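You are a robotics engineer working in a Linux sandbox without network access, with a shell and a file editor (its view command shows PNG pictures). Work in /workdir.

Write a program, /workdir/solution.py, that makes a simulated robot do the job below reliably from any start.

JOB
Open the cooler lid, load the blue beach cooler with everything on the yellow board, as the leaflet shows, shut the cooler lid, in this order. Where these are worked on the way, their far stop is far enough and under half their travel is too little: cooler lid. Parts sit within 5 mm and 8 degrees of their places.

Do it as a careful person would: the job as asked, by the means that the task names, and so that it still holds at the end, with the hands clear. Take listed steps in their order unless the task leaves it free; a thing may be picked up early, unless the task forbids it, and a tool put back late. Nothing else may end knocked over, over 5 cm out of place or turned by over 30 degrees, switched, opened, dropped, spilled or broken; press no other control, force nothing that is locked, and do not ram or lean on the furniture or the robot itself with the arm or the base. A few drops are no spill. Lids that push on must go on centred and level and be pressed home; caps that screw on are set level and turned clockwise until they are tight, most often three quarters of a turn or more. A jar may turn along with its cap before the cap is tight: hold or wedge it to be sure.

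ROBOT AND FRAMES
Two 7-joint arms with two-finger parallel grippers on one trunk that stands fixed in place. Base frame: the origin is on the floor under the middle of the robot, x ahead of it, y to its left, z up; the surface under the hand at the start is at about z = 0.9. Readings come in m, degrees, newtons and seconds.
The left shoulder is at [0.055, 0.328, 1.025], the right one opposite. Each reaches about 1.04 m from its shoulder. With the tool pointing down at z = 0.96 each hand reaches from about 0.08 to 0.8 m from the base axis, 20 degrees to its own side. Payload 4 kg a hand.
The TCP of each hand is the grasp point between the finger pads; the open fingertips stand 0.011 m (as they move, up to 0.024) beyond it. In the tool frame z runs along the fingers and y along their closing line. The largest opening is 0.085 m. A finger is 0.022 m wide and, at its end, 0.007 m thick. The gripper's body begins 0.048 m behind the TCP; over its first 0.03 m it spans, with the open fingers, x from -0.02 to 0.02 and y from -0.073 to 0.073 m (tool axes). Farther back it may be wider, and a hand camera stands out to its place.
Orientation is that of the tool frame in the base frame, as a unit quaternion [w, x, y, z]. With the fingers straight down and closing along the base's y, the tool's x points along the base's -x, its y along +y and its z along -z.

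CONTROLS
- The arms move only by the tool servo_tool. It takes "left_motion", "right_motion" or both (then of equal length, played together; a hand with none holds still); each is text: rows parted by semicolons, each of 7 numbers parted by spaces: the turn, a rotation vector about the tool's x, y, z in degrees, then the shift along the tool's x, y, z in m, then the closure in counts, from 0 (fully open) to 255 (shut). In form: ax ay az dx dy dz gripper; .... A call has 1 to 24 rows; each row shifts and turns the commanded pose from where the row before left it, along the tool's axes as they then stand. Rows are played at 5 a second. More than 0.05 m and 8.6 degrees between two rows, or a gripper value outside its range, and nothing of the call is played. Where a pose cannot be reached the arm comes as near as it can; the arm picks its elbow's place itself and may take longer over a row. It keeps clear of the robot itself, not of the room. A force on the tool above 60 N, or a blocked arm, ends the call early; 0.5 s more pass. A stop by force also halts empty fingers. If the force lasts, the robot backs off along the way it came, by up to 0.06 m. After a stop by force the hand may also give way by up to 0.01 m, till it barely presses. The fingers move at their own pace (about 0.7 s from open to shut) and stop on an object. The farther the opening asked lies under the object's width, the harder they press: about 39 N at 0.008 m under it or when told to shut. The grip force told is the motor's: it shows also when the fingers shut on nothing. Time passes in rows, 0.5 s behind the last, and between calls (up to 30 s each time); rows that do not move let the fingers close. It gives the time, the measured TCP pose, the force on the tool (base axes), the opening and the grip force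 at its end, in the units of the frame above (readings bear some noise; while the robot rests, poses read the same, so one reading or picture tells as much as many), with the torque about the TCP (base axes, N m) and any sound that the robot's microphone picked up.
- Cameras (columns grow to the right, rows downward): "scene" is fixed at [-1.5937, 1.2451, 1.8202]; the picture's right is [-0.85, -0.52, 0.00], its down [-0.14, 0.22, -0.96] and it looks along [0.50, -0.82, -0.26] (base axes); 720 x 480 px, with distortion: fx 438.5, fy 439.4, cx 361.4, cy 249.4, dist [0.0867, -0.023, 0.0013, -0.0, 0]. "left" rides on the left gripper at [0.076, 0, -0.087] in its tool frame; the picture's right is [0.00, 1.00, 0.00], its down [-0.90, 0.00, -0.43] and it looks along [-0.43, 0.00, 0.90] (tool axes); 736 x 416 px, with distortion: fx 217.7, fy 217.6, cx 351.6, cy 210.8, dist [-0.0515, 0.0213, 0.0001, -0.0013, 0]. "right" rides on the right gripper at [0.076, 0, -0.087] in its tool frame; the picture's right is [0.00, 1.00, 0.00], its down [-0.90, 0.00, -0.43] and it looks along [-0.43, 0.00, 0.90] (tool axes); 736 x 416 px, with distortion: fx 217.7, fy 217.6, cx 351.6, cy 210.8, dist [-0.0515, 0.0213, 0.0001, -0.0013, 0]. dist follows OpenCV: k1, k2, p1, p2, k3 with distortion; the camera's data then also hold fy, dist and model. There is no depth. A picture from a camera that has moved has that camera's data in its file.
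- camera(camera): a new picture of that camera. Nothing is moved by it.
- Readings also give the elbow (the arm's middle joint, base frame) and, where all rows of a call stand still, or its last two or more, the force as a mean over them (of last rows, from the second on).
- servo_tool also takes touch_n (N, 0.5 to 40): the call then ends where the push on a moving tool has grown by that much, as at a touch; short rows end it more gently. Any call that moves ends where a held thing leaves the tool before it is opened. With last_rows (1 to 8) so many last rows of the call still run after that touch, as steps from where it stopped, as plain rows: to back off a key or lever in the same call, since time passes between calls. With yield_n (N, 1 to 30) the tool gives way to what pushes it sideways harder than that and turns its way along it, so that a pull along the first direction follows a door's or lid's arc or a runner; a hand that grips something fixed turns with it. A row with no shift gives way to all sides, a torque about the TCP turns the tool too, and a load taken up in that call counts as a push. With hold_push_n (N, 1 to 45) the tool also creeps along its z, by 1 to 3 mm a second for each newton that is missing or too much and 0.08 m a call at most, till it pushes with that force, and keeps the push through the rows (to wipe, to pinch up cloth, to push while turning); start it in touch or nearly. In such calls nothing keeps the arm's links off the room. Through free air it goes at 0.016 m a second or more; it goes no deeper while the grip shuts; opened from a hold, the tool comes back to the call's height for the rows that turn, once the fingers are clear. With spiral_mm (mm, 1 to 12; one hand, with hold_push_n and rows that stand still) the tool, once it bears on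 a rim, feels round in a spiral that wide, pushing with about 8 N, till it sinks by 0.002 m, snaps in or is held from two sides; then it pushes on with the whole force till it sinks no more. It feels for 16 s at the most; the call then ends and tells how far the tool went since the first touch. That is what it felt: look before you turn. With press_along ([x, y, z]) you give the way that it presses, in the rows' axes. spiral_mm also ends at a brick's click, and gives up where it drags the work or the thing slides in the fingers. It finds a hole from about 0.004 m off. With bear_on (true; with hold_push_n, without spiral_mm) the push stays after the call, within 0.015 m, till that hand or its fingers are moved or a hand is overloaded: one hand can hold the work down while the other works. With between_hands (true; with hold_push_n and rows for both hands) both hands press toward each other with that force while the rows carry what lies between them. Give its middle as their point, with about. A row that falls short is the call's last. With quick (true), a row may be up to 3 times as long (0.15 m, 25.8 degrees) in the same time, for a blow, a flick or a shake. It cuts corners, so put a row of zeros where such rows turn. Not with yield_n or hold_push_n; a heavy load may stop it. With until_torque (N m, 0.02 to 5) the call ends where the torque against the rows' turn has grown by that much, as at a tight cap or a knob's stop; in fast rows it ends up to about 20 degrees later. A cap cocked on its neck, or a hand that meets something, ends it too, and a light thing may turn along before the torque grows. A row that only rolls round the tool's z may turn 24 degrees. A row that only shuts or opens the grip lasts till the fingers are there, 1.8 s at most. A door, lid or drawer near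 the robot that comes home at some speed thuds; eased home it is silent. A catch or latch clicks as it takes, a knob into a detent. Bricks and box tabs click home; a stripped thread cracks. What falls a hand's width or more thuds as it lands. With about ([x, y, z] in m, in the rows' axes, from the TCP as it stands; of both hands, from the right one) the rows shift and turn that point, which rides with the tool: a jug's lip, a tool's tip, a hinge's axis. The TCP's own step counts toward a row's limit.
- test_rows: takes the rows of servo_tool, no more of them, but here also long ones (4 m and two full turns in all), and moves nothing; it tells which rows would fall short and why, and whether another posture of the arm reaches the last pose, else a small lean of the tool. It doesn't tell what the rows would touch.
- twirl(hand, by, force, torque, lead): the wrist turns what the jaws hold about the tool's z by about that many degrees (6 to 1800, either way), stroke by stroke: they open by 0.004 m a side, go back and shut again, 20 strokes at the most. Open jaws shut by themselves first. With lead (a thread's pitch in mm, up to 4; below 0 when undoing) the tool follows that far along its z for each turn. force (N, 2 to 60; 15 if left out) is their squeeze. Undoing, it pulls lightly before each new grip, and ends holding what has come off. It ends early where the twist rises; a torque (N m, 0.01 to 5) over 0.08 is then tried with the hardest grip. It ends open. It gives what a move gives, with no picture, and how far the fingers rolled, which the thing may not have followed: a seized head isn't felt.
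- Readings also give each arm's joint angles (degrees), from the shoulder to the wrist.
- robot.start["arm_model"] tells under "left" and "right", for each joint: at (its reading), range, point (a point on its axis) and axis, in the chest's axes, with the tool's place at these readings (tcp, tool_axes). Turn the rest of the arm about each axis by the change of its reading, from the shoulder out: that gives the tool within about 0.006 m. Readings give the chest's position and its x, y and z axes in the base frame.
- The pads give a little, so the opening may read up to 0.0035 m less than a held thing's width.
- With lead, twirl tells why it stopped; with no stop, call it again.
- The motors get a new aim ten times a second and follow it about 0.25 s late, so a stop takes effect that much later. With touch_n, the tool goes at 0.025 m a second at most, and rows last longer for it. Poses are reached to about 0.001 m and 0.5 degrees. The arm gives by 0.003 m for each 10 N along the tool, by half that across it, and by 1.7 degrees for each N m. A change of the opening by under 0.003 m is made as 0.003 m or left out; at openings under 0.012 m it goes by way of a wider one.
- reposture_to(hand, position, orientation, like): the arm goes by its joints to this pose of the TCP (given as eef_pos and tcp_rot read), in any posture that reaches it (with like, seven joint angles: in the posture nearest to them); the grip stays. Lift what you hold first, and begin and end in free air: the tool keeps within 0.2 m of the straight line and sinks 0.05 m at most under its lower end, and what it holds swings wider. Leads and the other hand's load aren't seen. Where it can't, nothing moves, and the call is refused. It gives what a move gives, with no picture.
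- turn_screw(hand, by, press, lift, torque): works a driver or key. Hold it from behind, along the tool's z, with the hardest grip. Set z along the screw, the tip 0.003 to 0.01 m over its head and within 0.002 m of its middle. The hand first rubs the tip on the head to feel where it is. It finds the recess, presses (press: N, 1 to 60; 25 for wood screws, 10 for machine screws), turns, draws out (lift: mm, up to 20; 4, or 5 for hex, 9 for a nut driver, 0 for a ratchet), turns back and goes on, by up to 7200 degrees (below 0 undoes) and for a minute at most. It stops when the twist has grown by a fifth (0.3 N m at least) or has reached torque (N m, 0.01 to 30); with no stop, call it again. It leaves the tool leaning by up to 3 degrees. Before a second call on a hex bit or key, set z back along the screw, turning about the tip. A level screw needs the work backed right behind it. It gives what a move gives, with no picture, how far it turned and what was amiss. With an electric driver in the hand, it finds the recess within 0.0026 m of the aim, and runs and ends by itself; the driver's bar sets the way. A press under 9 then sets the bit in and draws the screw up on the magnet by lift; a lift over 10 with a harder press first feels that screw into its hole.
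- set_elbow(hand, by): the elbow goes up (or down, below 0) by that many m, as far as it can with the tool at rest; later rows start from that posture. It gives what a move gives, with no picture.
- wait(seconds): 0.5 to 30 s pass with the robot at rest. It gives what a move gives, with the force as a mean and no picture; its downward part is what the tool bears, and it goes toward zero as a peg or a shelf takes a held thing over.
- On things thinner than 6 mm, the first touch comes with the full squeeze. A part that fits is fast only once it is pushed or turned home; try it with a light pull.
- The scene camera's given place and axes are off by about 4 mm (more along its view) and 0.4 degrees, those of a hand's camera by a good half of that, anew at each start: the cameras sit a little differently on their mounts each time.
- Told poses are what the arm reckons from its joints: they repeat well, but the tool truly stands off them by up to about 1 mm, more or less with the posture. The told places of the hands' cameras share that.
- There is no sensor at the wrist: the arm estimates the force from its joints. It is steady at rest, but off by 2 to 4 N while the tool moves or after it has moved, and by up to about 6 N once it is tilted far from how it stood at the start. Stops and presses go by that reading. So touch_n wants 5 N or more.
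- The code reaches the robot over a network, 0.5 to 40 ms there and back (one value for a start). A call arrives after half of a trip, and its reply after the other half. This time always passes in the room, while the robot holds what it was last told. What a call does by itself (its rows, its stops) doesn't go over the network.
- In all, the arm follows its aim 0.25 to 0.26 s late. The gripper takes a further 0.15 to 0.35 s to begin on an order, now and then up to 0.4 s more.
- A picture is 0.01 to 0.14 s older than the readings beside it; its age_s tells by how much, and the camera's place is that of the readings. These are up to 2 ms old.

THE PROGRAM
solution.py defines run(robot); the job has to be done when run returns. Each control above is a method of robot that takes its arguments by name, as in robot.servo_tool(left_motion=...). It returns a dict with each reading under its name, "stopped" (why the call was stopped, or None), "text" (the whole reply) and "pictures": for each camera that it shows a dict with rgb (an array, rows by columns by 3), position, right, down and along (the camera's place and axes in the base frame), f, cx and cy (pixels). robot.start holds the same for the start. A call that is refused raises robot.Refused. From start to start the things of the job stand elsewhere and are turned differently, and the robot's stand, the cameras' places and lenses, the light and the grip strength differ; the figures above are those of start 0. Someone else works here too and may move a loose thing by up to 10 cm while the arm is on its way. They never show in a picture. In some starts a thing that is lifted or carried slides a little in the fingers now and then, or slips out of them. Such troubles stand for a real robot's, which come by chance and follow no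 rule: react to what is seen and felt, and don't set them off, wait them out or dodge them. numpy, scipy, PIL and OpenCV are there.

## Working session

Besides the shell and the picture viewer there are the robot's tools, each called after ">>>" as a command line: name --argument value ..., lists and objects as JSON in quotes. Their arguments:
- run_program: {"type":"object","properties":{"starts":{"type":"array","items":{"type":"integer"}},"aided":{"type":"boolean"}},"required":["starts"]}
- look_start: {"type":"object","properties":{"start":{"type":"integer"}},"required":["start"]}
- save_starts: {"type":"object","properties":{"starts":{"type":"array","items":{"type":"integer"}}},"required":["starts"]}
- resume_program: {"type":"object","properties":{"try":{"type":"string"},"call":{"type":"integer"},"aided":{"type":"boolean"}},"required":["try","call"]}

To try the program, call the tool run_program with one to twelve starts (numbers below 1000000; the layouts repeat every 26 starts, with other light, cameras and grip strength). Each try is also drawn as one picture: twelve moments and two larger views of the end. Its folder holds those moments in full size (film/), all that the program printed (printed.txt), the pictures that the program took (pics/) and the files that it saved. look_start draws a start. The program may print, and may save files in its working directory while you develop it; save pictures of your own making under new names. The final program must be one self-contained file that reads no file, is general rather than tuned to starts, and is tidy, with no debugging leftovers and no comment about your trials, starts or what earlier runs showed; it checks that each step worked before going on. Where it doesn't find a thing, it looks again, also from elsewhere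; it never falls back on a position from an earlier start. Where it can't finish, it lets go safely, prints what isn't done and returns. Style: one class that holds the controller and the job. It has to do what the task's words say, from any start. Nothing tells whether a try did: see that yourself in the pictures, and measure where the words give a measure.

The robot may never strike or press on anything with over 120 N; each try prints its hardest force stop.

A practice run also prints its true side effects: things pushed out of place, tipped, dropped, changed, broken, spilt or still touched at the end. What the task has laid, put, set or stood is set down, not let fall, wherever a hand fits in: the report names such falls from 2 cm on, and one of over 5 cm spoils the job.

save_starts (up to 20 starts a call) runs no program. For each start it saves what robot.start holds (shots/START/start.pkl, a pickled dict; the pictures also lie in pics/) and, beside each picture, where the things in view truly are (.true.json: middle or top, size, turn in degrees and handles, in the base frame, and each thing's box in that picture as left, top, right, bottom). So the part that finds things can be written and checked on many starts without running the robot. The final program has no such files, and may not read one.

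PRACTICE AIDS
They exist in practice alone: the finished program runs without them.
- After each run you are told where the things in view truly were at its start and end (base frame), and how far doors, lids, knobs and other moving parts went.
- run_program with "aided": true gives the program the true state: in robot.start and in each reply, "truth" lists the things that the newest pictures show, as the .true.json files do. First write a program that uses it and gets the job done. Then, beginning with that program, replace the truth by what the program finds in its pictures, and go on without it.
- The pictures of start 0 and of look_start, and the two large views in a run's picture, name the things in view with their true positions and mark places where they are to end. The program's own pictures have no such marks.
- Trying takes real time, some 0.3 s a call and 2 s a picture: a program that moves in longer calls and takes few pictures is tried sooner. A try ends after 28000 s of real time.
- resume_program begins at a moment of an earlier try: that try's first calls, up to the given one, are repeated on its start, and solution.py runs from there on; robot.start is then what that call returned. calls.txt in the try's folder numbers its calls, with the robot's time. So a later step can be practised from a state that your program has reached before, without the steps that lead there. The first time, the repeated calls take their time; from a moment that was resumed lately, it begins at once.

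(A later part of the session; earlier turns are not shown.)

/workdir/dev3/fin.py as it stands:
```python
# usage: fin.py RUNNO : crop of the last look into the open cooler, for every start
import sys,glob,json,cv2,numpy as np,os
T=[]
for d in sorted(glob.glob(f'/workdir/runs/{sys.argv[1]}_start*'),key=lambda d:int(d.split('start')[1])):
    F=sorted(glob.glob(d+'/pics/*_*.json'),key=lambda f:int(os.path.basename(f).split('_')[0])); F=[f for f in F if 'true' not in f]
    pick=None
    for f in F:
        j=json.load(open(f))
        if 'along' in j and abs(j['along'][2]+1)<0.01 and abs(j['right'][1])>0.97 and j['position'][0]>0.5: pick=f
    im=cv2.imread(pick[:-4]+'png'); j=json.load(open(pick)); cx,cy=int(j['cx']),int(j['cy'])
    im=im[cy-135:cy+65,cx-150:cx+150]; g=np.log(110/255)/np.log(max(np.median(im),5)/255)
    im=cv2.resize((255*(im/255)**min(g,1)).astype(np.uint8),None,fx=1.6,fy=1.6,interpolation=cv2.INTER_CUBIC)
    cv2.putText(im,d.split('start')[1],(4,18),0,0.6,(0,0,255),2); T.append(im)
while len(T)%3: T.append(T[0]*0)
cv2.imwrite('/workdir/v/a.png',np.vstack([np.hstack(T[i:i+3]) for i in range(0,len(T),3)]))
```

View /workdir/v/a.png

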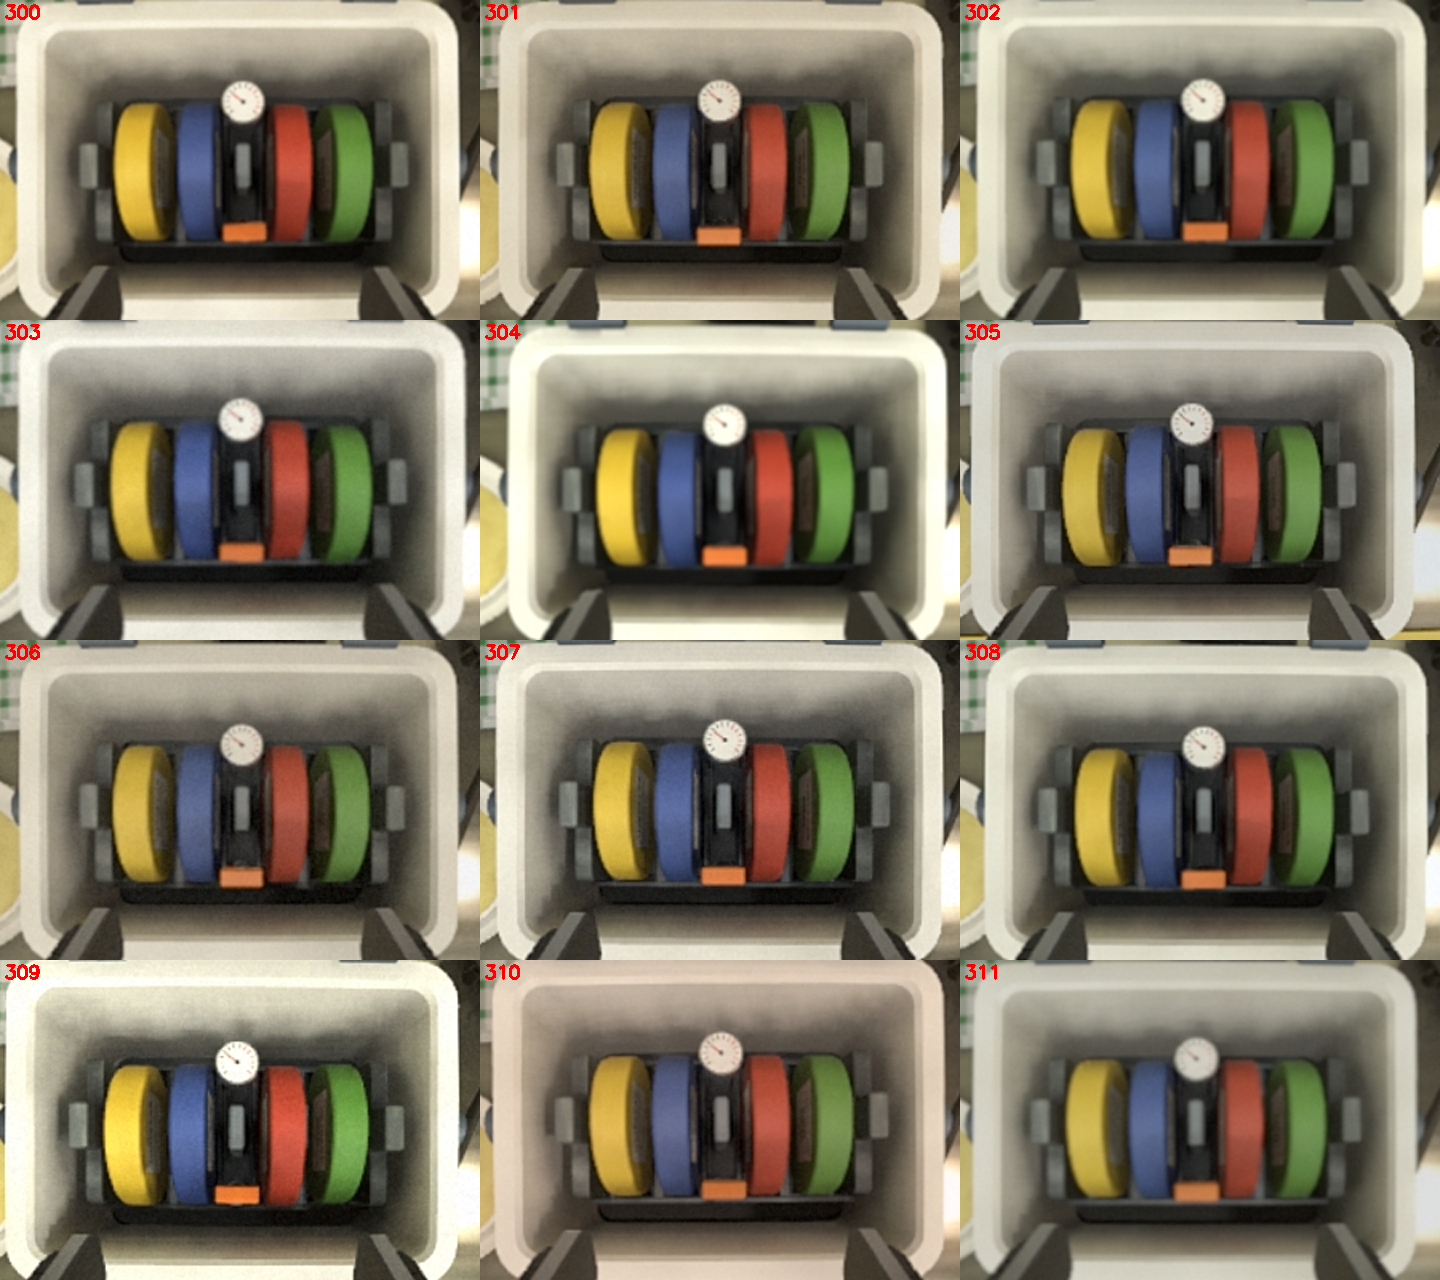

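>>> run_program --starts '[312,313,314,315,316,317,318]' --aided false

```text
start 312: the program ran to its end; ended at 587 s after 337 calls; force stops 0; side effects: none; picture: runs/074_start312/film.png
truly, at the start (base frame, m): cooler lid middle [0.603, -0.255, 1.078], turned to -0.0 degrees (shut 0.0, open 108.0); cooler insert middle [0.35, -0.246, 0.973], turned 170.0 degrees; warming stone middle [0.34, -0.01, 0.965], turned -90.0 degrees; warming stone middle [0.34, -0.37, 0.965], turned -90.0 degrees; yellow tortilla pack middle [0.34, -0.445, 0.965], turned -90.0 degrees; blue tortilla pack middle [0.34, 0.145, 0.965], turned -90.0 degrees; red tortilla pack middle [0.34, -0.525, 0.965], turned -90.0 degrees; green tortilla pack middle [0.34, 0.065, 0.965], turned -90.0 degrees; dial thermometer middle [0.258, -0.612, 0.928], turned -63.0 degrees; table marker middle [0.438, 0.163, 0.922], turned 99.0 degrees; cooler handle middle [0.507, -0.255, 1.0], turned to 112.0 degrees (shut 112.0, open 0.0); dial middle [0.54, 0.29, 0.948], turned to 0.0 degrees (shut 0.0, open 355.0); yellow parts board middle [0.34, -0.19, 0.922], turned -90.0 degrees; kitchen timer middle [0.54, 0.29, 0.917], turned -100.0 degrees; beach cooler middle [0.605, -0.255, 0.982], turned -90.0 degrees; middle drawer middle [0.369, -0.368, 0.754], slid to 0.0 (shut 0.0, open 0.38)
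truly, at the end (base frame, m): cooler lid middle [0.603, -0.256, 1.078], turned to -0.0 degrees (shut 0.0, open 108.0); table marker middle [0.556, -0.256, 1.009], turned 90.0 degrees; cooler handle middle [0.507, -0.256, 1.0], turned to 112.0 degrees (shut 112.0, open 0.0)
truly, parts that move: cooler lid turns from 0 (shut) to 108 (open) degrees: -0 at the start, -0 to 108 on the way, -0 at the end; cooler handle turns from 112 (shut) to 0 (open) degrees: 112 at the start, 112 to 112 on the way, 112 at the end; dial turns from 0 (shut) to 355 (open) degrees: 0 at the start, 0 to 0 on the way, 0 at the end; middle drawer slides from 0 (shut) to 380 (open) mm: 0 at the start, 0 to 0 on the way, 0 at the end; press lever turns from 0 (shut) to 183 (open) degrees: 183 at the start, 183 to 183 on the way, 183 at the end; right drawer slides from 0 (shut) to 380 (open) mm: 0 at the start, 0 to 0 on the way, 0 at the end; left drawer slides from 0 (shut) to 380 (open) mm: 0 at the start, 0 to 0 on the way, 0 at the end; kitchen scale tare button slides from 0 (shut) to 2 (open) mm: -0 at the start, -0 to -0 on the way, -0 at the end
right stone: the part slipped out of the fingers
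The cooler is loaded and shut.

start 313: the program ran to its end; ended at 553 s after 330 calls; force stops 0; side effects: none; picture: runs/074_start313/film.png
truly, at the start (base frame, m): cooler lid middle [0.603, -0.205, 1.078], turned to -0.0 degrees (shut 0.0, open 108.0); cooler insert middle [0.337, -0.118, 0.973], turned -90.0 degrees; warming stone middle [0.337, 0.062, 0.965], turned -90.0 degrees; warming stone middle [0.336, -0.298, 0.965], turned -90.0 degrees; yellow tortilla pack middle [0.336, -0.373, 0.965], turned -90.0 degrees; blue tortilla pack middle [0.338, 0.217, 0.965], turned -90.0 degrees; red tortilla pack middle [0.336, -0.453, 0.965], turned -90.0 degrees; green tortilla pack middle [0.338, 0.137, 0.965], turned -90.0 degrees; dial thermometer middle [0.426, -0.515, 0.928], turned -116.0 degrees; table marker middle [0.368, 0.264, 0.918], turned 95.0 degrees; cooler handle middle [0.507, -0.205, 1.0], turned to 112.0 degrees (shut 112.0, open 0.0); dial middle [0.54, 0.34, 0.948], turned to 0.0 degrees (shut 0.0, open 355.0); kitchen timer middle [0.54, 0.34, 0.917], turned -100.0 degrees; beach cooler middle [0.605, -0.205, 0.982], turned -90.0 degrees; yellow parts board middle [0.337, -0.118, 0.922], turned -90.0 degrees; press lever middle [0.659, -0.459, 0.939], turned to 183.0 degrees (shut 0.0, open 183.0)
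truly, at the end (base frame, m): cooler lid middle [0.601, -0.205, 1.078], turned to -0.0 degrees (shut 0.0, open 108.0); table marker middle [0.556, -0.207, 1.009], turned 88.0 degrees; cooler leaflet middle [0.324, -0.825, 1.033], turned -88.0 degrees
truly, parts that move: cooler lid turns from 0 (shut) to 108 (open) degrees: -0 at the start, -0 to 108 on the way, -0 at the end; cooler handle turns from 112 (shut) to 0 (open) degrees: 112 at the start, 112 to 112 on the way, 112 at the end; dial turns from 0 (shut) to 355 (open) degrees: 0 at the start, 0 to 0 on the way, 0 at the end; press lever turns from 0 (shut) to 183 (open) degrees: 183 at the start, 183 to 183 on the way, 183 at the end; middle drawer slides from 0 (shut) to 380 (open) mm: 0 at the start, 0 to 0 on the way, 0 at the end; left drawer slides from 0 (shut) to 380 (open) mm: 0 at the start, 0 to 0 on the way, 0 at the end; right drawer slides from 0 (shut) to 380 (open) mm: 0 at the start, 0 to 0 on the way, 0 at the end; kitchen scale tare button slides from 0 (shut) to 2 (open) mm: -0 at the start, -0 to -0 on the way, -0 at the end
marker: the marker was caught at the holders and had to be pushed out
The cooler is loaded and shut.

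start 314: the program ran to its end; ended at 554 s after 315 calls; force stops 0; side effects: none; picture: runs/074_start314/film.png
truly, at the start (base frame, m): cooler lid middle [0.603, -0.105, 1.078], turned to -0.0 degrees (shut 0.0, open 108.0); cooler insert middle [0.333, -0.017, 0.973], turned -91.0 degrees; warming stone middle [0.335, 0.163, 0.965], turned -91.0 degrees; warming stone middle [0.331, -0.197, 0.965], turned -91.0 degrees; yellow tortilla pack middle [0.33, -0.272, 0.965], turned -91.0 degrees; blue tortilla pack middle [0.337, 0.318, 0.965], turned -91.0 degrees; red tortilla pack middle [0.329, -0.352, 0.965], turned -91.0 degrees; green tortilla pack middle [0.336, 0.238, 0.965], turned -91.0 degrees; dial thermometer middle [0.385, -0.404, 0.928], turned 98.0 degrees; table marker middle [0.317, 0.385, 0.918], turned 13.0 degrees; dial middle [0.54, 0.44, 0.948], turned to 0.0 degrees (shut 0.0, open 355.0); kitchen timer middle [0.54, 0.44, 0.917], turned -100.0 degrees; cooler handle middle [0.507, -0.105, 1.0], turned to 112.0 degrees (shut 112.0, open 0.0); tortilla middle [0.565, 0.2, 0.906], its own corners [[0.618, 0.155, 0.906], [0.61, 0.253, 0.906], [0.511, 0.245, 0.906], [0.52, 0.146, 0.906]], 100% lying open; white plate middle [0.565, 0.2, 0.91], turned -90.0 degrees; press lever middle [0.659, -0.359, 0.939], turned to 183.0 degrees (shut 0.0, open 183.0)
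truly, at the end (base frame, m): cooler lid middle [0.604, -0.107, 1.078], turned to -0.0 degrees (shut 0.0, open 108.0); table marker middle [0.558, -0.106, 1.009], turned 90.0 degrees; cooler leaflet middle [0.315, -0.717, 1.033], turned -89.0 degrees; dial middle [0.54, 0.44, 0.948], turned to 0.0 degrees (shut 0.0, open 355.0)
truly, parts that move: cooler lid turns from 0 (shut) to 108 (open) degrees: -0 at the start, -0 to 108 on the way, -0 at the end; dial turns from 0 (shut) to 355 (open) degrees: 0 at the start, 0 to 0 on the way, 0 at the end; cooler handle turns from 112 (shut) to 0 (open) degrees: 112 at the start, 112 to 112 on the way, 112 at the end; press lever turns from 0 (shut) to 183 (open) degrees: 183 at the start, 183 to 183 on the way, 183 at the end; middle drawer slides from 0 (shut) to 380 (open) mm: 0 at the start, 0 to 0 on the way, 0 at the end; left drawer slides from 0 (shut) to 380 (open) mm: 0 at the start, 0 to 0 on the way, 0 at the end; right drawer slides from 0 (shut) to 380 (open) mm: 0 at the start, 0 to 0 on the way, 0 at the end
The cooler is loaded and shut.

start 315: the program ran to its end; ended at 596 s after 349 calls; force stops 0; side effects: none; picture: runs/074_start315/film.png
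truly, at the start (base frame, m): cooler lid middle [0.703, -0.255, 1.078], turned to -0.0 degrees (shut 0.0, open 108.0); cooler insert middle [0.437, -0.173, 0.973], turned -90.0 degrees; warming stone middle [0.436, 0.007, 0.965], turned -90.0 degrees; warming stone middle [0.439, -0.353, 0.965], turned -90.0 degrees; yellow tortilla pack middle [0.439, -0.428, 0.965], turned -90.0 degrees; blue tortilla pack middle [0.435, 0.162, 0.965], turned -90.0 degrees; red tortilla pack middle [0.44, -0.508, 0.965], turned -90.0 degrees; green tortilla pack middle [0.436, 0.082, 0.965], turned -90.0 degrees; dial thermometer middle [0.345, -0.439, 0.928], turned -152.0 degrees; table marker middle [0.371, 0.205, 0.918], turned -46.0 degrees; cooler handle middle [0.607, -0.255, 1.0], turned to 112.0 degrees (shut 112.0, open 0.0); yellow parts board middle [0.437, -0.173, 0.922], turned -90.0 degrees; dial middle [0.64, 0.29, 0.948], turned to 0.0 degrees (shut 0.0, open 355.0); kitchen timer middle [0.64, 0.29, 0.917], turned -100.0 degrees; beach cooler middle [0.705, -0.255, 0.982], turned -90.0 degrees; middle drawer middle [0.469, -0.368, 0.754], slid to 0.0 (shut 0.0, open 0.38)
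truly, at the end (base frame, m): cooler lid middle [0.704, -0.255, 1.078], turned to -0.0 degrees (shut 0.0, open 108.0); table marker middle [0.657, -0.255, 1.009], turned 89.0 degrees
truly, parts that move: cooler lid turns from 0 (shut) to 108 (open) degrees: -0 at the start, -0 to 108 on the way, -0 at the end; cooler handle turns from 112 (shut) to 0 (open) degrees: 112 at the start, 112 to 112 on the way, 112 at the end; dial turns from 0 (shut) to 355 (open) degrees: 0 at the start, 0 to 0 on the way, 0 at the end; middle drawer slides from 0 (shut) to 380 (open) mm: 0 at the start, 0 to 0 on the way, 0 at the end; press lever turns from 0 (shut) to 183 (open) degrees: 183 at the start, 183 to 183 on the way, 183 at the end; left drawer slides from 0 (shut) to 380 (open) mm: 0 at the start, 0 to 0 on the way, 0 at the end; right drawer slides from 0 (shut) to 380 (open) mm: 0 at the start, 0 to 0 on the way, 0 at the end
insert: the insert is no longer where it was
left stone: the part slipped out of the fingers
The cooler is loaded and shut.

start 316: the program ran to its end; ended at 563 s after 330 calls; force stops 0; side effects: none; picture: runs/074_start316/film.png
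truly, at the start (base frame, m): cooler lid middle [0.653, -0.205, 1.078], turned to -0.0 degrees (shut 0.0, open 108.0); cooler insert middle [0.379, -0.138, 0.973], turned -90.0 degrees; warming stone middle [0.378, 0.042, 0.965], turned -90.0 degrees; warming stone middle [0.38, -0.318, 0.965], turned -90.0 degrees; yellow tortilla pack middle [0.38, -0.393, 0.965], turned -90.0 degrees; blue tortilla pack middle [0.377, 0.197, 0.965], turned -90.0 degrees; red tortilla pack middle [0.38, -0.473, 0.965], turned -90.0 degrees; green tortilla pack middle [0.378, 0.117, 0.965], turned -90.0 degrees; dial thermometer middle [0.467, -0.466, 0.928], turned -175.0 degrees; table marker middle [0.286, 0.166, 0.918], turned 35.0 degrees; cooler handle middle [0.557, -0.205, 1.0], turned to 112.0 degrees (shut 112.0, open 0.0); dial middle [0.59, 0.34, 0.948], turned to 0.0 degrees (shut 0.0, open 355.0); yellow parts board middle [0.379, -0.138, 0.922], turned -90.0 degrees; kitchen timer middle [0.59, 0.34, 0.917], turned -100.0 degrees; beach cooler middle [0.655, -0.205, 0.982], turned -90.0 degrees; middle drawer middle [0.419, -0.318, 0.754], slid to 0.0 (shut 0.0, open 0.38)
truly, at the end (base frame, m): cooler lid middle [0.653, -0.206, 1.078], turned to -0.0 degrees (shut 0.0, open 108.0); table marker middle [0.608, -0.208, 1.009], turned 90.0 degrees
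truly, parts that move: cooler lid turns from 0 (shut) to 108 (open) degrees: -0 at the start, -0 to 108 on the way, -0 at the end; cooler handle turns from 112 (shut) to 0 (open) degrees: 112 at the start, 112 to 112 on the way, 112 at the end; dial turns from 0 (shut) to 355 (open) degrees: 0 at the start, 0 to 0 on the way, 0 at the end; middle drawer slides from 0 (shut) to 380 (open) mm: 0 at the start, 0 to 0 on the way, 0 at the end; press lever turns from 0 (shut) to 183 (open) degrees: 183 at the start, 183 to 183 on the way, 183 at the end; left drawer slides from 0 (shut) to 380 (open) mm: 0 at the start, 0 to 0 on the way, 0 at the end
insert: the insert does not sit in the fingers as it was taken
The cooler is loaded and shut.

start 317: the program ran to its end; ended at 545 s after 307 calls; force stops 0; side effects: none; picture: runs/074_start317/film.png
truly, at the start (base frame, m): cooler lid middle [0.653, -0.055, 1.078], turned to -0.0 degrees (shut 0.0, open 108.0); cooler insert middle [0.395, -0.018, 0.973], turned 88.0 degrees; warming stone middle [0.383, 0.177, 0.965], turned -90.0 degrees; warming stone middle [0.38, -0.183, 0.965], turned -90.0 degrees; yellow tortilla pack middle [0.38, -0.258, 0.965], turned -90.0 degrees; blue tortilla pack middle [0.384, 0.332, 0.965], turned -90.0 degrees; red tortilla pack middle [0.379, -0.338, 0.965], turned -90.0 degrees; green tortilla pack middle [0.383, 0.252, 0.965], turned -90.0 degrees; dial thermometer middle [0.434, -0.411, 0.928], turned 15.0 degrees; table marker middle [0.318, 0.419, 0.918], turned 135.0 degrees; dial middle [0.59, 0.49, 0.948], turned to 0.0 degrees (shut 0.0, open 355.0); tortilla middle [0.615, 0.25, 0.906], its own corners [[0.668, 0.205, 0.906], [0.66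, 0.303, 0.906], [0.561, 0.295, 0.906], [0.57, 0.196, 0.906]], 100% lying open; white plate middle [0.615, 0.25, 0.91], turned -90.0 degrees; kitchen timer middle [0.59, 0.49, 0.917], turned -100.0 degrees; cooler handle middle [0.557, -0.055, 1.0], turned to 112.0 degrees (shut 112.0, open 0.0); left drawer middle [0.419, 0.305, 0.754], slid to 0.0 (shut 0.0, open 0.38)
truly, at the end (base frame, m): cooler lid middle [0.652, -0.06, 1.078], turned to -0.0 degrees (shut 0.0, open 108.0); table marker middle [0.606, -0.062, 1.009], turned 90.0 degrees; cooler leaflet middle [0.375, -0.69, 1.033], turned -90.0 degrees
truly, parts that move: cooler lid turns from 0 (shut) to 108 (open) degrees: -0 at the start, -0 to 108 on the way, -0 at the end; dial turns from 0 (shut) to 355 (open) degrees: 0 at the start, 0 to 0 on the way, 0 at the end; cooler handle turns from 112 (shut) to 0 (open) degrees: 112 at the start, 112 to 112 on the way, 112 at the end; left drawer slides from 0 (shut) to 380 (open) mm: 0 at the start, 0 to 0 on the way, 0 at the end; press lever turns from 0 (shut) to 183 (open) degrees: 183 at the start, 183 to 183 on the way, 183 at the end; middle drawer slides from 0 (shut) to 380 (open) mm: 0 at the start, 0 to 0 on the way, 0 at the end; right drawer slides from 0 (shut) to 380 (open) mm: 0 at the start, 0 to 0 on the way, 0 at the end
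The cooler is loaded and shut.

start 318: the program ran to its end; ended at 557 s after 335 calls; force stops 0; side effects: none; picture: runs/074_start318/film.png
truly, at the start (base frame, m): cooler lid middle [0.603, -0.205, 1.078], turned to -0.0 degrees (shut 0.0, open 108.0); cooler insert middle [0.324, -0.159, 0.973], turned 92.0 degrees; warming stone middle [0.34, 0.04, 0.965], turned -90.0 degrees; warming stone middle [0.34, -0.32, 0.965], turned -90.0 degrees; yellow tortilla pack middle [0.34, -0.395, 0.965], turned -90.0 degrees; blue tortilla pack middle [0.34, 0.195, 0.965], turned -90.0 degrees; red tortilla pack middle [0.34, -0.475, 0.965], turned -90.0 degrees; green tortilla pack middle [0.34, 0.115, 0.965], turned -90.0 degrees; dial thermometer middle [0.247, -0.479, 0.928], turned -22.0 degrees; table marker middle [0.4, 0.283, 0.918], turned 87.0 degrees; cooler handle middle [0.507, -0.205, 1.0], turned to 112.0 degrees (shut 112.0, open 0.0); dial middle [0.54, 0.34, 0.948], turned to 0.0 degrees (shut 0.0, open 355.0); kitchen timer middle [0.54, 0.34, 0.917], turned -100.0 degrees; yellow parts board middle [0.34, -0.14, 0.922], turned -90.0 degrees; beach cooler middle [0.605, -0.205, 0.982], turned -90.0 degrees; press lever middle [0.659, -0.459, 0.939], turned to 183.0 degrees (shut 0.0, open 183.0)
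truly, at the end (base frame, m): cooler lid middle [0.601, -0.207, 1.078], turned to -0.0 degrees (shut 0.0, open 108.0); table marker middle [0.556, -0.207, 1.009], turned 90.0 degrees; cooler leaflet middle [0.336, -0.83, 1.033], turned -91.0 degrees
truly, parts that move: cooler lid turns from 0 (shut) to 108 (open) degrees: -0 at the start, -0 to 108 on the way, -0 at the end; cooler handle turns from 112 (shut) to 0 (open) degrees: 112 at the start, 112 to 112 on the way, 112 at the end; dial turns from 0 (shut) to 355 (open) degrees: 0 at the start, 0 to 0 on the way, 0 at the end; press lever turns from 0 (shut) to 183 (open) degrees: 183 at the start, 183 to 183 on the way, 183 at the end; middle drawer slides from 0 (shut) to 380 (open) mm: 0 at the start, 0 to 0 on the way, 0 at the end; right drawer slides from 0 (shut) to 380 (open) mm: 0 at the start, 0 to 0 on the way, 0 at the end; left drawer slides from 0 (shut) to 380 (open) mm: 0 at the start, 0 to 0 on the way, 0 at the end; kitchen scale tare button slides from 0 (shut) to 2 (open) mm: -0 at the start, -0 to -0 on the way, -0 at the end
The cooler is loaded and shut.
```

>>> run_program --starts '[319,320,321,322,323,324,325]' --aided false

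```text
start 319: the program ran to its end; ended at 556 s after 310 calls; force stops 0; side effects: none; picture: runs/075_start319/film.png
truly, at the start (base frame, m): cooler lid middle [0.603, -0.055, 1.078], turned to -0.0 degrees (shut 0.0, open 108.0); cooler insert middle [0.336, -0.012, 0.973], turned -169.0 degrees; warming stone middle [0.332, 0.183, 0.965], turned -90.0 degrees; warming stone middle [0.335, -0.177, 0.965], turned -90.0 degrees; yellow tortilla pack middle [0.335, -0.252, 0.965], turned -90.0 degrees; blue tortilla pack middle [0.331, 0.338, 0.965], turned -90.0 degrees; red tortilla pack middle [0.336, -0.332, 0.965], turned -90.0 degrees; green tortilla pack middle [0.332, 0.258, 0.965], turned -90.0 degrees; dial thermometer middle [0.263, -0.43, 0.928], turned -153.0 degrees; table marker middle [0.234, 0.331, 0.923], turned -58.0 degrees; dial middle [0.54, 0.49, 0.948], turned to 0.0 degrees (shut 0.0, open 355.0); tortilla middle [0.565, 0.25, 0.906], its own corners [[0.618, 0.205, 0.906], [0.61, 0.303, 0.906], [0.511, 0.295, 0.906], [0.52, 0.196, 0.906]], 100% lying open; white plate middle [0.565, 0.25, 0.91], turned -90.0 degrees; kitchen timer middle [0.54, 0.49, 0.917], turned -100.0 degrees; cooler handle middle [0.507, -0.055, 1.0], turned to 112.0 degrees (shut 112.0, open 0.0); press lever middle [0.659, -0.309, 0.939], turned to 183.0 degrees (shut 0.0, open 183.0)
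truly, at the end (base frame, m): cooler lid middle [0.599, -0.054, 1.078], turned to -0.0 degrees (shut 0.0, open 108.0); table marker middle [0.553, -0.054, 1.009], turned 89.0 degrees; cooler leaflet middle [0.325, -0.69, 1.033], turned -90.0 degrees; dial middle [0.54, 0.49, 0.948], turned to 0.0 degrees (shut 0.0, open 355.0)
truly, parts that move: cooler lid turns from 0 (shut) to 108 (open) degrees: -0 at the start, -0 to 108 on the way, -0 at the end; dial turns from 0 (shut) to 355 (open) degrees: 0 at the start, 0 to 0 on the way, 0 at the end; cooler handle turns from 112 (shut) to 0 (open) degrees: 112 at the start, 112 to 112 on the way, 112 at the end; press lever turns from 0 (shut) to 183 (open) degrees: 183 at the start, 183 to 183 on the way, 183 at the end; middle drawer slides from 0 (shut) to 380 (open) mm: 0 at the start, 0 to 0 on the way, 0 at the end; left drawer slides from 0 (shut) to 380 (open) mm: 0 at the start, 0 to 0 on the way, 0 at the end; right drawer slides from 0 (shut) to 380 (open) mm: 0 at the start, 0 to 0 on the way, 0 at the end
The cooler is loaded and shut.

start 320: the program ran to its end; ended at 525 s after 313 calls; force stops 0; side effects: none; picture: runs/075_start320/film.png
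truly, at the start (base frame, m): cooler lid middle [0.653, -0.205, 1.078], turned to -0.0 degrees (shut 0.0, open 108.0); cooler insert middle [0.383, -0.144, 0.973], turned -89.0 degrees; warming stone middle [0.379, 0.036, 0.965], turned -89.0 degrees; warming stone middle [0.387, -0.324, 0.965], turned -89.0 degrees; yellow tortilla pack middle [0.389, -0.399, 0.965], turned -89.0 degrees; blue tortilla pack middle [0.376, 0.19, 0.965], turned -89.0 degrees; red tortilla pack middle [0.391, -0.479, 0.965], turned -89.0 degrees; green tortilla pack middle [0.378, 0.11, 0.965], turned -89.0 degrees; dial thermometer middle [0.38, -0.581, 0.928], turned -60.0 degrees; table marker middle [0.463, 0.293, 0.918], turned 14.0 degrees; cooler handle middle [0.557, -0.205, 1.0], turned to 112.0 degrees (shut 112.0, open 0.0); dial middle [0.59, 0.34, 0.948], turned to 0.0 degrees (shut 0.0, open 355.0); yellow parts board middle [0.383, -0.144, 0.922], turned -89.0 degrees; kitchen timer middle [0.59, 0.34, 0.917], turned -100.0 degrees; beach cooler middle [0.655, -0.205, 0.982], turned -90.0 degrees; middle drawer middle [0.419, -0.318, 0.754], slid to 0.0 (shut 0.0, open 0.38)
truly, at the end (base frame, m): cooler lid middle [0.651, -0.201, 1.078], turned to -0.0 degrees (shut 0.0, open 108.0); table marker middle [0.606, -0.198, 1.009], turned 88.0 degrees
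truly, parts that move: cooler lid turns from 0 (shut) to 108 (open) degrees: -0 at the start, -0 to 108 on the way, -0 at the end; cooler handle turns from 112 (shut) to 0 (open) degrees: 112 at the start, 112 to 112 on the way, 112 at the end; dial turns from 0 (shut) to 355 (open) degrees: 0 at the start, 0 to 0 on the way, 0 at the end; middle drawer slides from 0 (shut) to 380 (open) mm: 0 at the start, 0 to 0 on the way, 0 at the end; press lever turns from 0 (shut) to 183 (open) degrees: 183 at the start, 183 to 183 on the way, 183 at the end; left drawer slides from 0 (shut) to 380 (open) mm: 0 at the start, 0 to 0 on the way, 0 at the end; kitchen scale tare button slides from 0 (shut) to 2 (open) mm: -0 at the start, -0 to -0 on the way, -0 at the end; right drawer slides from 0 (shut) to 380 (open) mm: 0 at the start, 0 to 0 on the way, 0 at the end
secure the thermometer: the thermometer lay where the right hand could not get at it
The cooler is loaded and shut.

start 321: the program ran to its end; ended at 511 s after 297 calls; force stops 0; side effects: none; picture: runs/075_start321/film.png
truly, at the start (base frame, m): cooler lid middle [0.703, -0.255, 1.078], turned to -0.0 degrees (shut 0.0, open 108.0); cooler insert middle [0.416, -0.183, 0.973], turned 95.0 degrees; warming stone middle [0.436, 0.012, 0.965], turned -90.0 degrees; warming stone middle [0.433, -0.348, 0.965], turned -90.0 degrees; yellow tortilla pack middle [0.433, -0.423, 0.965], turned -90.0 degrees; blue tortilla pack middle [0.437, 0.167, 0.965], turned -90.0 degrees; red tortilla pack middle [0.432, -0.503, 0.965], turned -90.0 degrees; green tortilla pack middle [0.436, 0.087, 0.965], turned -90.0 degrees; table marker middle [0.355, 0.265, 0.918], turned -75.0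 degrees; cooler handle middle [0.607, -0.255, 1.0], turned to 112.0 degrees (shut 112.0, open 0.0); yellow parts board middle [0.434, -0.168, 0.922], turned -90.0 degrees; dial middle [0.64, 0.29, 0.948], turned to 0.0 degrees (shut 0.0, open 355.0); kitchen timer middle [0.64, 0.29, 0.917], turned -100.0 degrees; beach cooler middle [0.705, -0.255, 0.982], turned -90.0 degrees; middle drawer middle [0.469, -0.368, 0.754], slid to 0.0 (shut 0.0, open 0.38)
truly, at the end (base frame, m): cooler lid middle [0.702, -0.257, 1.078], turned to -0.0 degrees (shut 0.0, open 108.0); table marker middle [0.657, -0.257, 1.009], turned 91.0 degrees
truly, parts that move: cooler lid turns from 0 (shut) to 108 (open) degrees: -0 at the start, -0 to 108 on the way, -0 at the end; cooler handle turns from 112 (shut) to 0 (open) degrees: 112 at the start, 112 to 112 on the way, 112 at the end; dial turns from 0 (shut) to 355 (open) degrees: 0 at the start, 0 to 0 on the way, 0 at the end; middle drawer slides from 0 (shut) to 380 (open) mm: 0 at the start, 0 to 0 on the way, 0 at the end; press lever turns from 0 (shut) to 183 (open) degrees: 183 at the start, 183 to 183 on the way, 183 at the end; left drawer slides from 0 (shut) to 380 (open) mm: 0 at the start, 0 to 0 on the way, 0 at the end; kitchen scale tare button slides from 0 (shut) to 2 (open) mm: -0 at the start, -0 to -0 on the way, -0 at the end; right drawer slides from 0 (shut) to 380 (open) mm: 0 at the start, 0 to 0 on the way, 0 at the end
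The cooler is loaded and shut.

start 322: the program ran to its end; ended at 516 s after 301 calls; force stops 0; side effects: none; picture: runs/075_start322/film.png
truly, at the start (base frame, m): cooler lid middle [0.603, -0.205, 1.078], turned to -0.0 degrees (shut 0.0, open 108.0); cooler insert middle [0.341, -0.147, 0.973], turned -90.0 degrees; warming stone middle [0.342, 0.033, 0.965], turned -90.0 degrees; warming stone middle [0.339, -0.327, 0.965], turned -90.0 degrees; yellow tortilla pack middle [0.339, -0.402, 0.965], turned -90.0 degrees; blue tortilla pack middle [0.343, 0.188, 0.965], turned -90.0 degrees; red tortilla pack middle [0.338, -0.482, 0.965], turned -90.0 degrees; green tortilla pack middle [0.343, 0.108, 0.965], turned -90.0 degrees; dial thermometer middle [0.387, -0.559, 0.928], turned -62.0 degrees; table marker middle [0.42, 0.225, 0.918], turned -163.0 degrees; cooler handle middle [0.507, -0.205, 1.0], turned to 112.0 degrees (shut 112.0, open 0.0); dial middle [0.54, 0.34, 0.948], turned to 0.0 degrees (shut 0.0, open 355.0); kitchen timer middle [0.54, 0.34, 0.917], turned -100.0 degrees; yellow parts board middle [0.341, -0.147, 0.922], turned -90.0 degrees; beach cooler middle [0.605, -0.205, 0.982], turned -90.0 degrees; press lever middle [0.659, -0.459, 0.939], turned to 183.0 degrees (shut 0.0, open 183.0)
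truly, at the end (base frame, m): cooler lid middle [0.601, -0.207, 1.078], turned to -0.0 degrees (shut 0.0, open 108.0); table marker middle [0.553, -0.208, 1.009], turned 90.0 degrees
truly, parts that move: cooler lid turns from 0 (shut) to 108 (open) degrees: -0 at the start, -0 to 108 on the way, -0 at the end; cooler handle turns from 112 (shut) to 0 (open) degrees: 112 at the start, 112 to 112 on the way, 112 at the end; dial turns from 0 (shut) to 355 (open) degrees: 0 at the start, 0 to 0 on the way, 0 at the end; press lever turns from 0 (shut) to 183 (open) degrees: 183 at the start, 183 to 183 on the way, 183 at the end; middle drawer slides from 0 (shut) to 380 (open) mm: 0 at the start, 0 to 0 on the way, 0 at the end; left drawer slides from 0 (shut) to 380 (open) mm: 0 at the start, 0 to 0 on the way, 0 at the end; kitchen scale tare button slides from 0 (shut) to 2 (open) mm: -0 at the start, -0 to -0 on the way, -0 at the end; right drawer slides from 0 (shut) to 380 (open) mm: 0 at the start, 0 to 0 on the way, 0 at the end
The cooler is loaded and shut.

start 323: the program ran to its end; ended at 613 s after 343 calls; force stops 0; side effects: none; picture: runs/075_start323/film.png
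truly, at the start (base frame, m): cooler lid middle [0.603, -0.105, 1.078], turned to -0.0 degrees (shut 0.0, open 108.0); cooler insert middle [0.332, -0.055, 0.973], turned -90.0 degrees; warming stone middle [0.332, 0.125, 0.965], turned -90.0 degrees; warming stone middle [0.332, -0.235, 0.965], turned -90.0 degrees; yellow tortilla pack middle [0.332, -0.31, 0.965], turned -90.0 degrees; blue tortilla pack middle [0.332, 0.28, 0.965], turned -90.0 degrees; red tortilla pack middle [0.332, -0.39, 0.965], turned -90.0 degrees; green tortilla pack middle [0.332, 0.2, 0.965], turned -90.0 degrees; dial thermometer middle [0.414, -0.483, 0.928], turned 2.0 degrees; table marker middle [0.28, 0.378, 0.918], turned 78.0 degrees; dial middle [0.54, 0.44, 0.948], turned to 0.0 degrees (shut 0.0, open 355.0); kitchen timer middle [0.54, 0.44, 0.917], turned -100.0 degrees; cooler handle middle [0.507, -0.105, 1.0], turned to 112.0 degrees (shut 112.0, open 0.0); tortilla middle [0.565, 0.2, 0.906], its own corners [[0.618, 0.155, 0.906], [0.61, 0.253, 0.906], [0.511, 0.245, 0.906], [0.52, 0.146, 0.906]], 100% lying open; white plate middle [0.565, 0.2, 0.91], turned -90.0 degrees; press lever middle [0.659, -0.359, 0.939], turned to 183.0 degrees (shut 0.0, open 183.0)
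truly, at the end (base frame, m): cooler lid middle [0.603, -0.104, 1.078], turned to -0.0 degrees (shut 0.0, open 108.0); table marker middle [0.555, -0.104, 1.009], turned 90.0 degrees; cooler leaflet middle [0.325, -0.74, 1.033], turned -90.0 degrees; dial middle [0.54, 0.44, 0.948], turned to 0.0 degrees (shut 0.0, open 355.0)
truly, parts that move: cooler lid turns from 0 (shut) to 108 (open) degrees: -0 at the start, -0 to 108 on the way, -0 at the end; dial turns from 0 (shut) to 355 (open) degrees: 0 at the start, 0 to 0 on the way, 0 at the end; cooler handle turns from 112 (shut) to 0 (open) degrees: 112 at the start, 112 to 112 on the way, 112 at the end; press lever turns from 0 (shut) to 183 (open) degrees: 183 at the start, 183 to 183 on the way, 183 at the end; middle drawer slides from 0 (shut) to 380 (open) mm: 0 at the start, 0 to 0 on the way, 0 at the end; left drawer slides from 0 (shut) to 380 (open) mm: 0 at the start, 0 to 0 on the way, 0 at the end; right drawer slides from 0 (shut) to 380 (open) mm: 0 at the start, 0 to 0 on the way, 0 at the end
marker: the marker is no longer where it was
The cooler is loaded and shut.

start 324: the program ran to its end; ended at 572 s after 327 calls; force stops 0; side effects: none; picture: runs/075_start324/film.png
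truly, at the start (base frame, m): cooler lid middle [0.653, -0.155, 1.078], turned to -0.0 degrees (shut 0.0, open 108.0); cooler insert middle [0.38, -0.1, 0.973], turned -83.0 degrees; warming stone middle [0.388, 0.105, 0.965], turned -89.0 degrees; warming stone middle [0.391, -0.255, 0.965], turned -89.0 degrees; yellow tortilla pack middle [0.392, -0.33, 0.965], turned -89.0 degrees; blue tortilla pack middle [0.386, 0.26, 0.965], turned -89.0 degrees; red tortilla pack middle [0.392, -0.41, 0.965], turned -89.0 degrees; green tortilla pack middle [0.387, 0.18, 0.965], turned -89.0 degrees; dial thermometer middle [0.48, -0.403, 0.928], turned -5.0 degrees; table marker middle [0.47, 0.192, 0.918], turned 6.0 degrees; dial middle [0.59, 0.39, 0.948], turned to 0.0 degrees (shut 0.0, open 355.0); cooler handle middle [0.557, -0.155, 1.0], turned to 112.0 degrees (shut 112.0, open 0.0); kitchen timer middle [0.59, 0.39, 0.917], turned -100.0 degrees; yellow parts board middle [0.389, -0.075, 0.922], turned -89.0 degrees; beach cooler middle [0.655, -0.155, 0.982], turned -90.0 degrees; tortilla middle [0.615, 0.15, 0.906], its own corners [[0.668, 0.105, 0.906], [0.66, 0.203, 0.906], [0.561, 0.195, 0.906], [0.57, 0.096, 0.906]], 100% lying open
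truly, at the end (base frame, m): cooler lid middle [0.653, -0.154, 1.078], turned to -0.0 degrees (shut 0.0, open 108.0); table marker middle [0.606, -0.153, 1.009], turned 91.0 degrees; cooler leaflet middle [0.375, -0.79, 1.033], turned -90.0 degrees
truly, parts that move: cooler lid turns from 0 (shut) to 108 (open) degrees: -0 at the start, -0 to 108 on the way, -0 at the end; dial turns from 0 (shut) to 355 (open) degrees: 0 at the start, 0 to 0 on the way, 0 at the end; cooler handle turns from 112 (shut) to 0 (open) degrees: 112 at the start, 112 to 112 on the way, 112 at the end; middle drawer slides from 0 (shut) to 380 (open) mm: 0 at the start, 0 to 0 on the way, 0 at the end; press lever turns from 0 (shut) to 183 (open) degrees: 183 at the start, 183 to 183 on the way, 183 at the end; left drawer slides from 0 (shut) to 380 (open) mm: 0 at the start, 0 to 0 on the way, 0 at the end; kitchen scale tare button slides from 0 (shut) to 2 (open) mm: -0 at the start, -0 to -0 on the way, -0 at the end
left stone: the part slipped out of the fingers
The cooler is loaded and shut.

start 325: the program ran to its end; ended at 565 s after 317 calls; force stops 0; side effects: none; picture: runs/075_start325/film.png
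truly, at the start (base frame, m): cooler lid middle [0.603, -0.105, 1.078], turned to -0.0 degrees (shut 0.0, open 108.0); cooler insert middle [0.324, -0.047, 0.973], turned -90.0 degrees; warming stone middle [0.325, 0.133, 0.965], turned -90.0 degrees; warming stone middle [0.323, -0.227, 0.965], turned -90.0 degrees; yellow tortilla pack middle [0.323, -0.302, 0.965], turned -90.0 degrees; blue tortilla pack middle [0.326, 0.288, 0.965], turned -90.0 degrees; red tortilla pack middle [0.323, -0.382, 0.965], turned -90.0 degrees; green tortilla pack middle [0.325, 0.208, 0.965], turned -90.0 degrees; dial thermometer middle [0.37, -0.46, 0.928], turned 62.0 degrees; table marker middle [0.413, 0.363, 0.918], turned -124.0 degrees; dial middle [0.54, 0.44, 0.948], turned to 0.0 degrees (shut 0.0, open 355.0); kitchen timer middle [0.54, 0.44, 0.917], turned -100.0 degrees; cooler handle middle [0.507, -0.105, 1.0], turned to 112.0 degrees (shut 112.0, open 0.0); tortilla middle [0.565, 0.2, 0.906], its own corners [[0.618, 0.155, 0.906], [0.61, 0.253, 0.906], [0.511, 0.245, 0.906], [0.52, 0.146, 0.906]], 100% lying open; white plate middle [0.565, 0.2, 0.91], turned -90.0 degrees; press lever middle [0.659, -0.359, 0.939], turned to 183.0 degrees (shut 0.0, open 183.0)
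truly, at the end (base frame, m): cooler lid middle [0.601, -0.104, 1.078], turned to -0.0 degrees (shut 0.0, open 108.0); table marker middle [0.555, -0.103, 1.009], turned 88.0 degrees; cooler leaflet middle [0.325, -0.74, 1.033], turned -90.0 degrees; dial middle [0.54, 0.44, 0.948], turned to 0.0 degrees (shut 0.0, open 355.0)
truly, parts that move: cooler lid turns from 0 (shut) to 108 (open) degrees: -0 at the start, -0 to 108 on the way, -0 at the end; dial turns from 0 (shut) to 355 (open) degrees: 0 at the start, 0 to 0 on the way, 0 at the end; cooler handle turns from 112 (shut) to 0 (open) degrees: 112 at the start, 112 to 112 on the way, 112 at the end; press lever turns from 0 (shut) to 183 (open) degrees: 183 at the start, 183 to 183 on the way, 183 at the end; middle drawer slides from 0 (shut) to 380 (open) mm: 0 at the start, 0 to 0 on the way, 0 at the end; left drawer slides from 0 (shut) to 380 (open) mm: 0 at the start, 0 to 0 on the way, 0 at the end; right drawer slides from 0 (shut) to 380 (open) mm: 0 at the start, 0 to 0 on the way, 0 at the end; kitchen scale tare button slides from 0 (shut) to 2 (open) mm: -0 at the start, -0 to -0 on the way, -0 at the end
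insert: the insert is no longer where it was
The cooler is loaded and shut.
```

```bash
cd /workdir && python3 dev3/fin.py 074 && cp v/a.png v/a74.png && python3 dev3/fin.py 075 && cp v/a.png v/a75.png; cmp solution.py runs/075_start325/solution.py && echo same; ls runs/075_start325/film
```

```text
same
00_0s.png
01_35s.png
02_64s.png
03_98s.png
04_128s.png
05_161s.png
06_190s.png
07_238s.png
08_298s.png
09_368s.png
10_457s.png
11_565s.png
```

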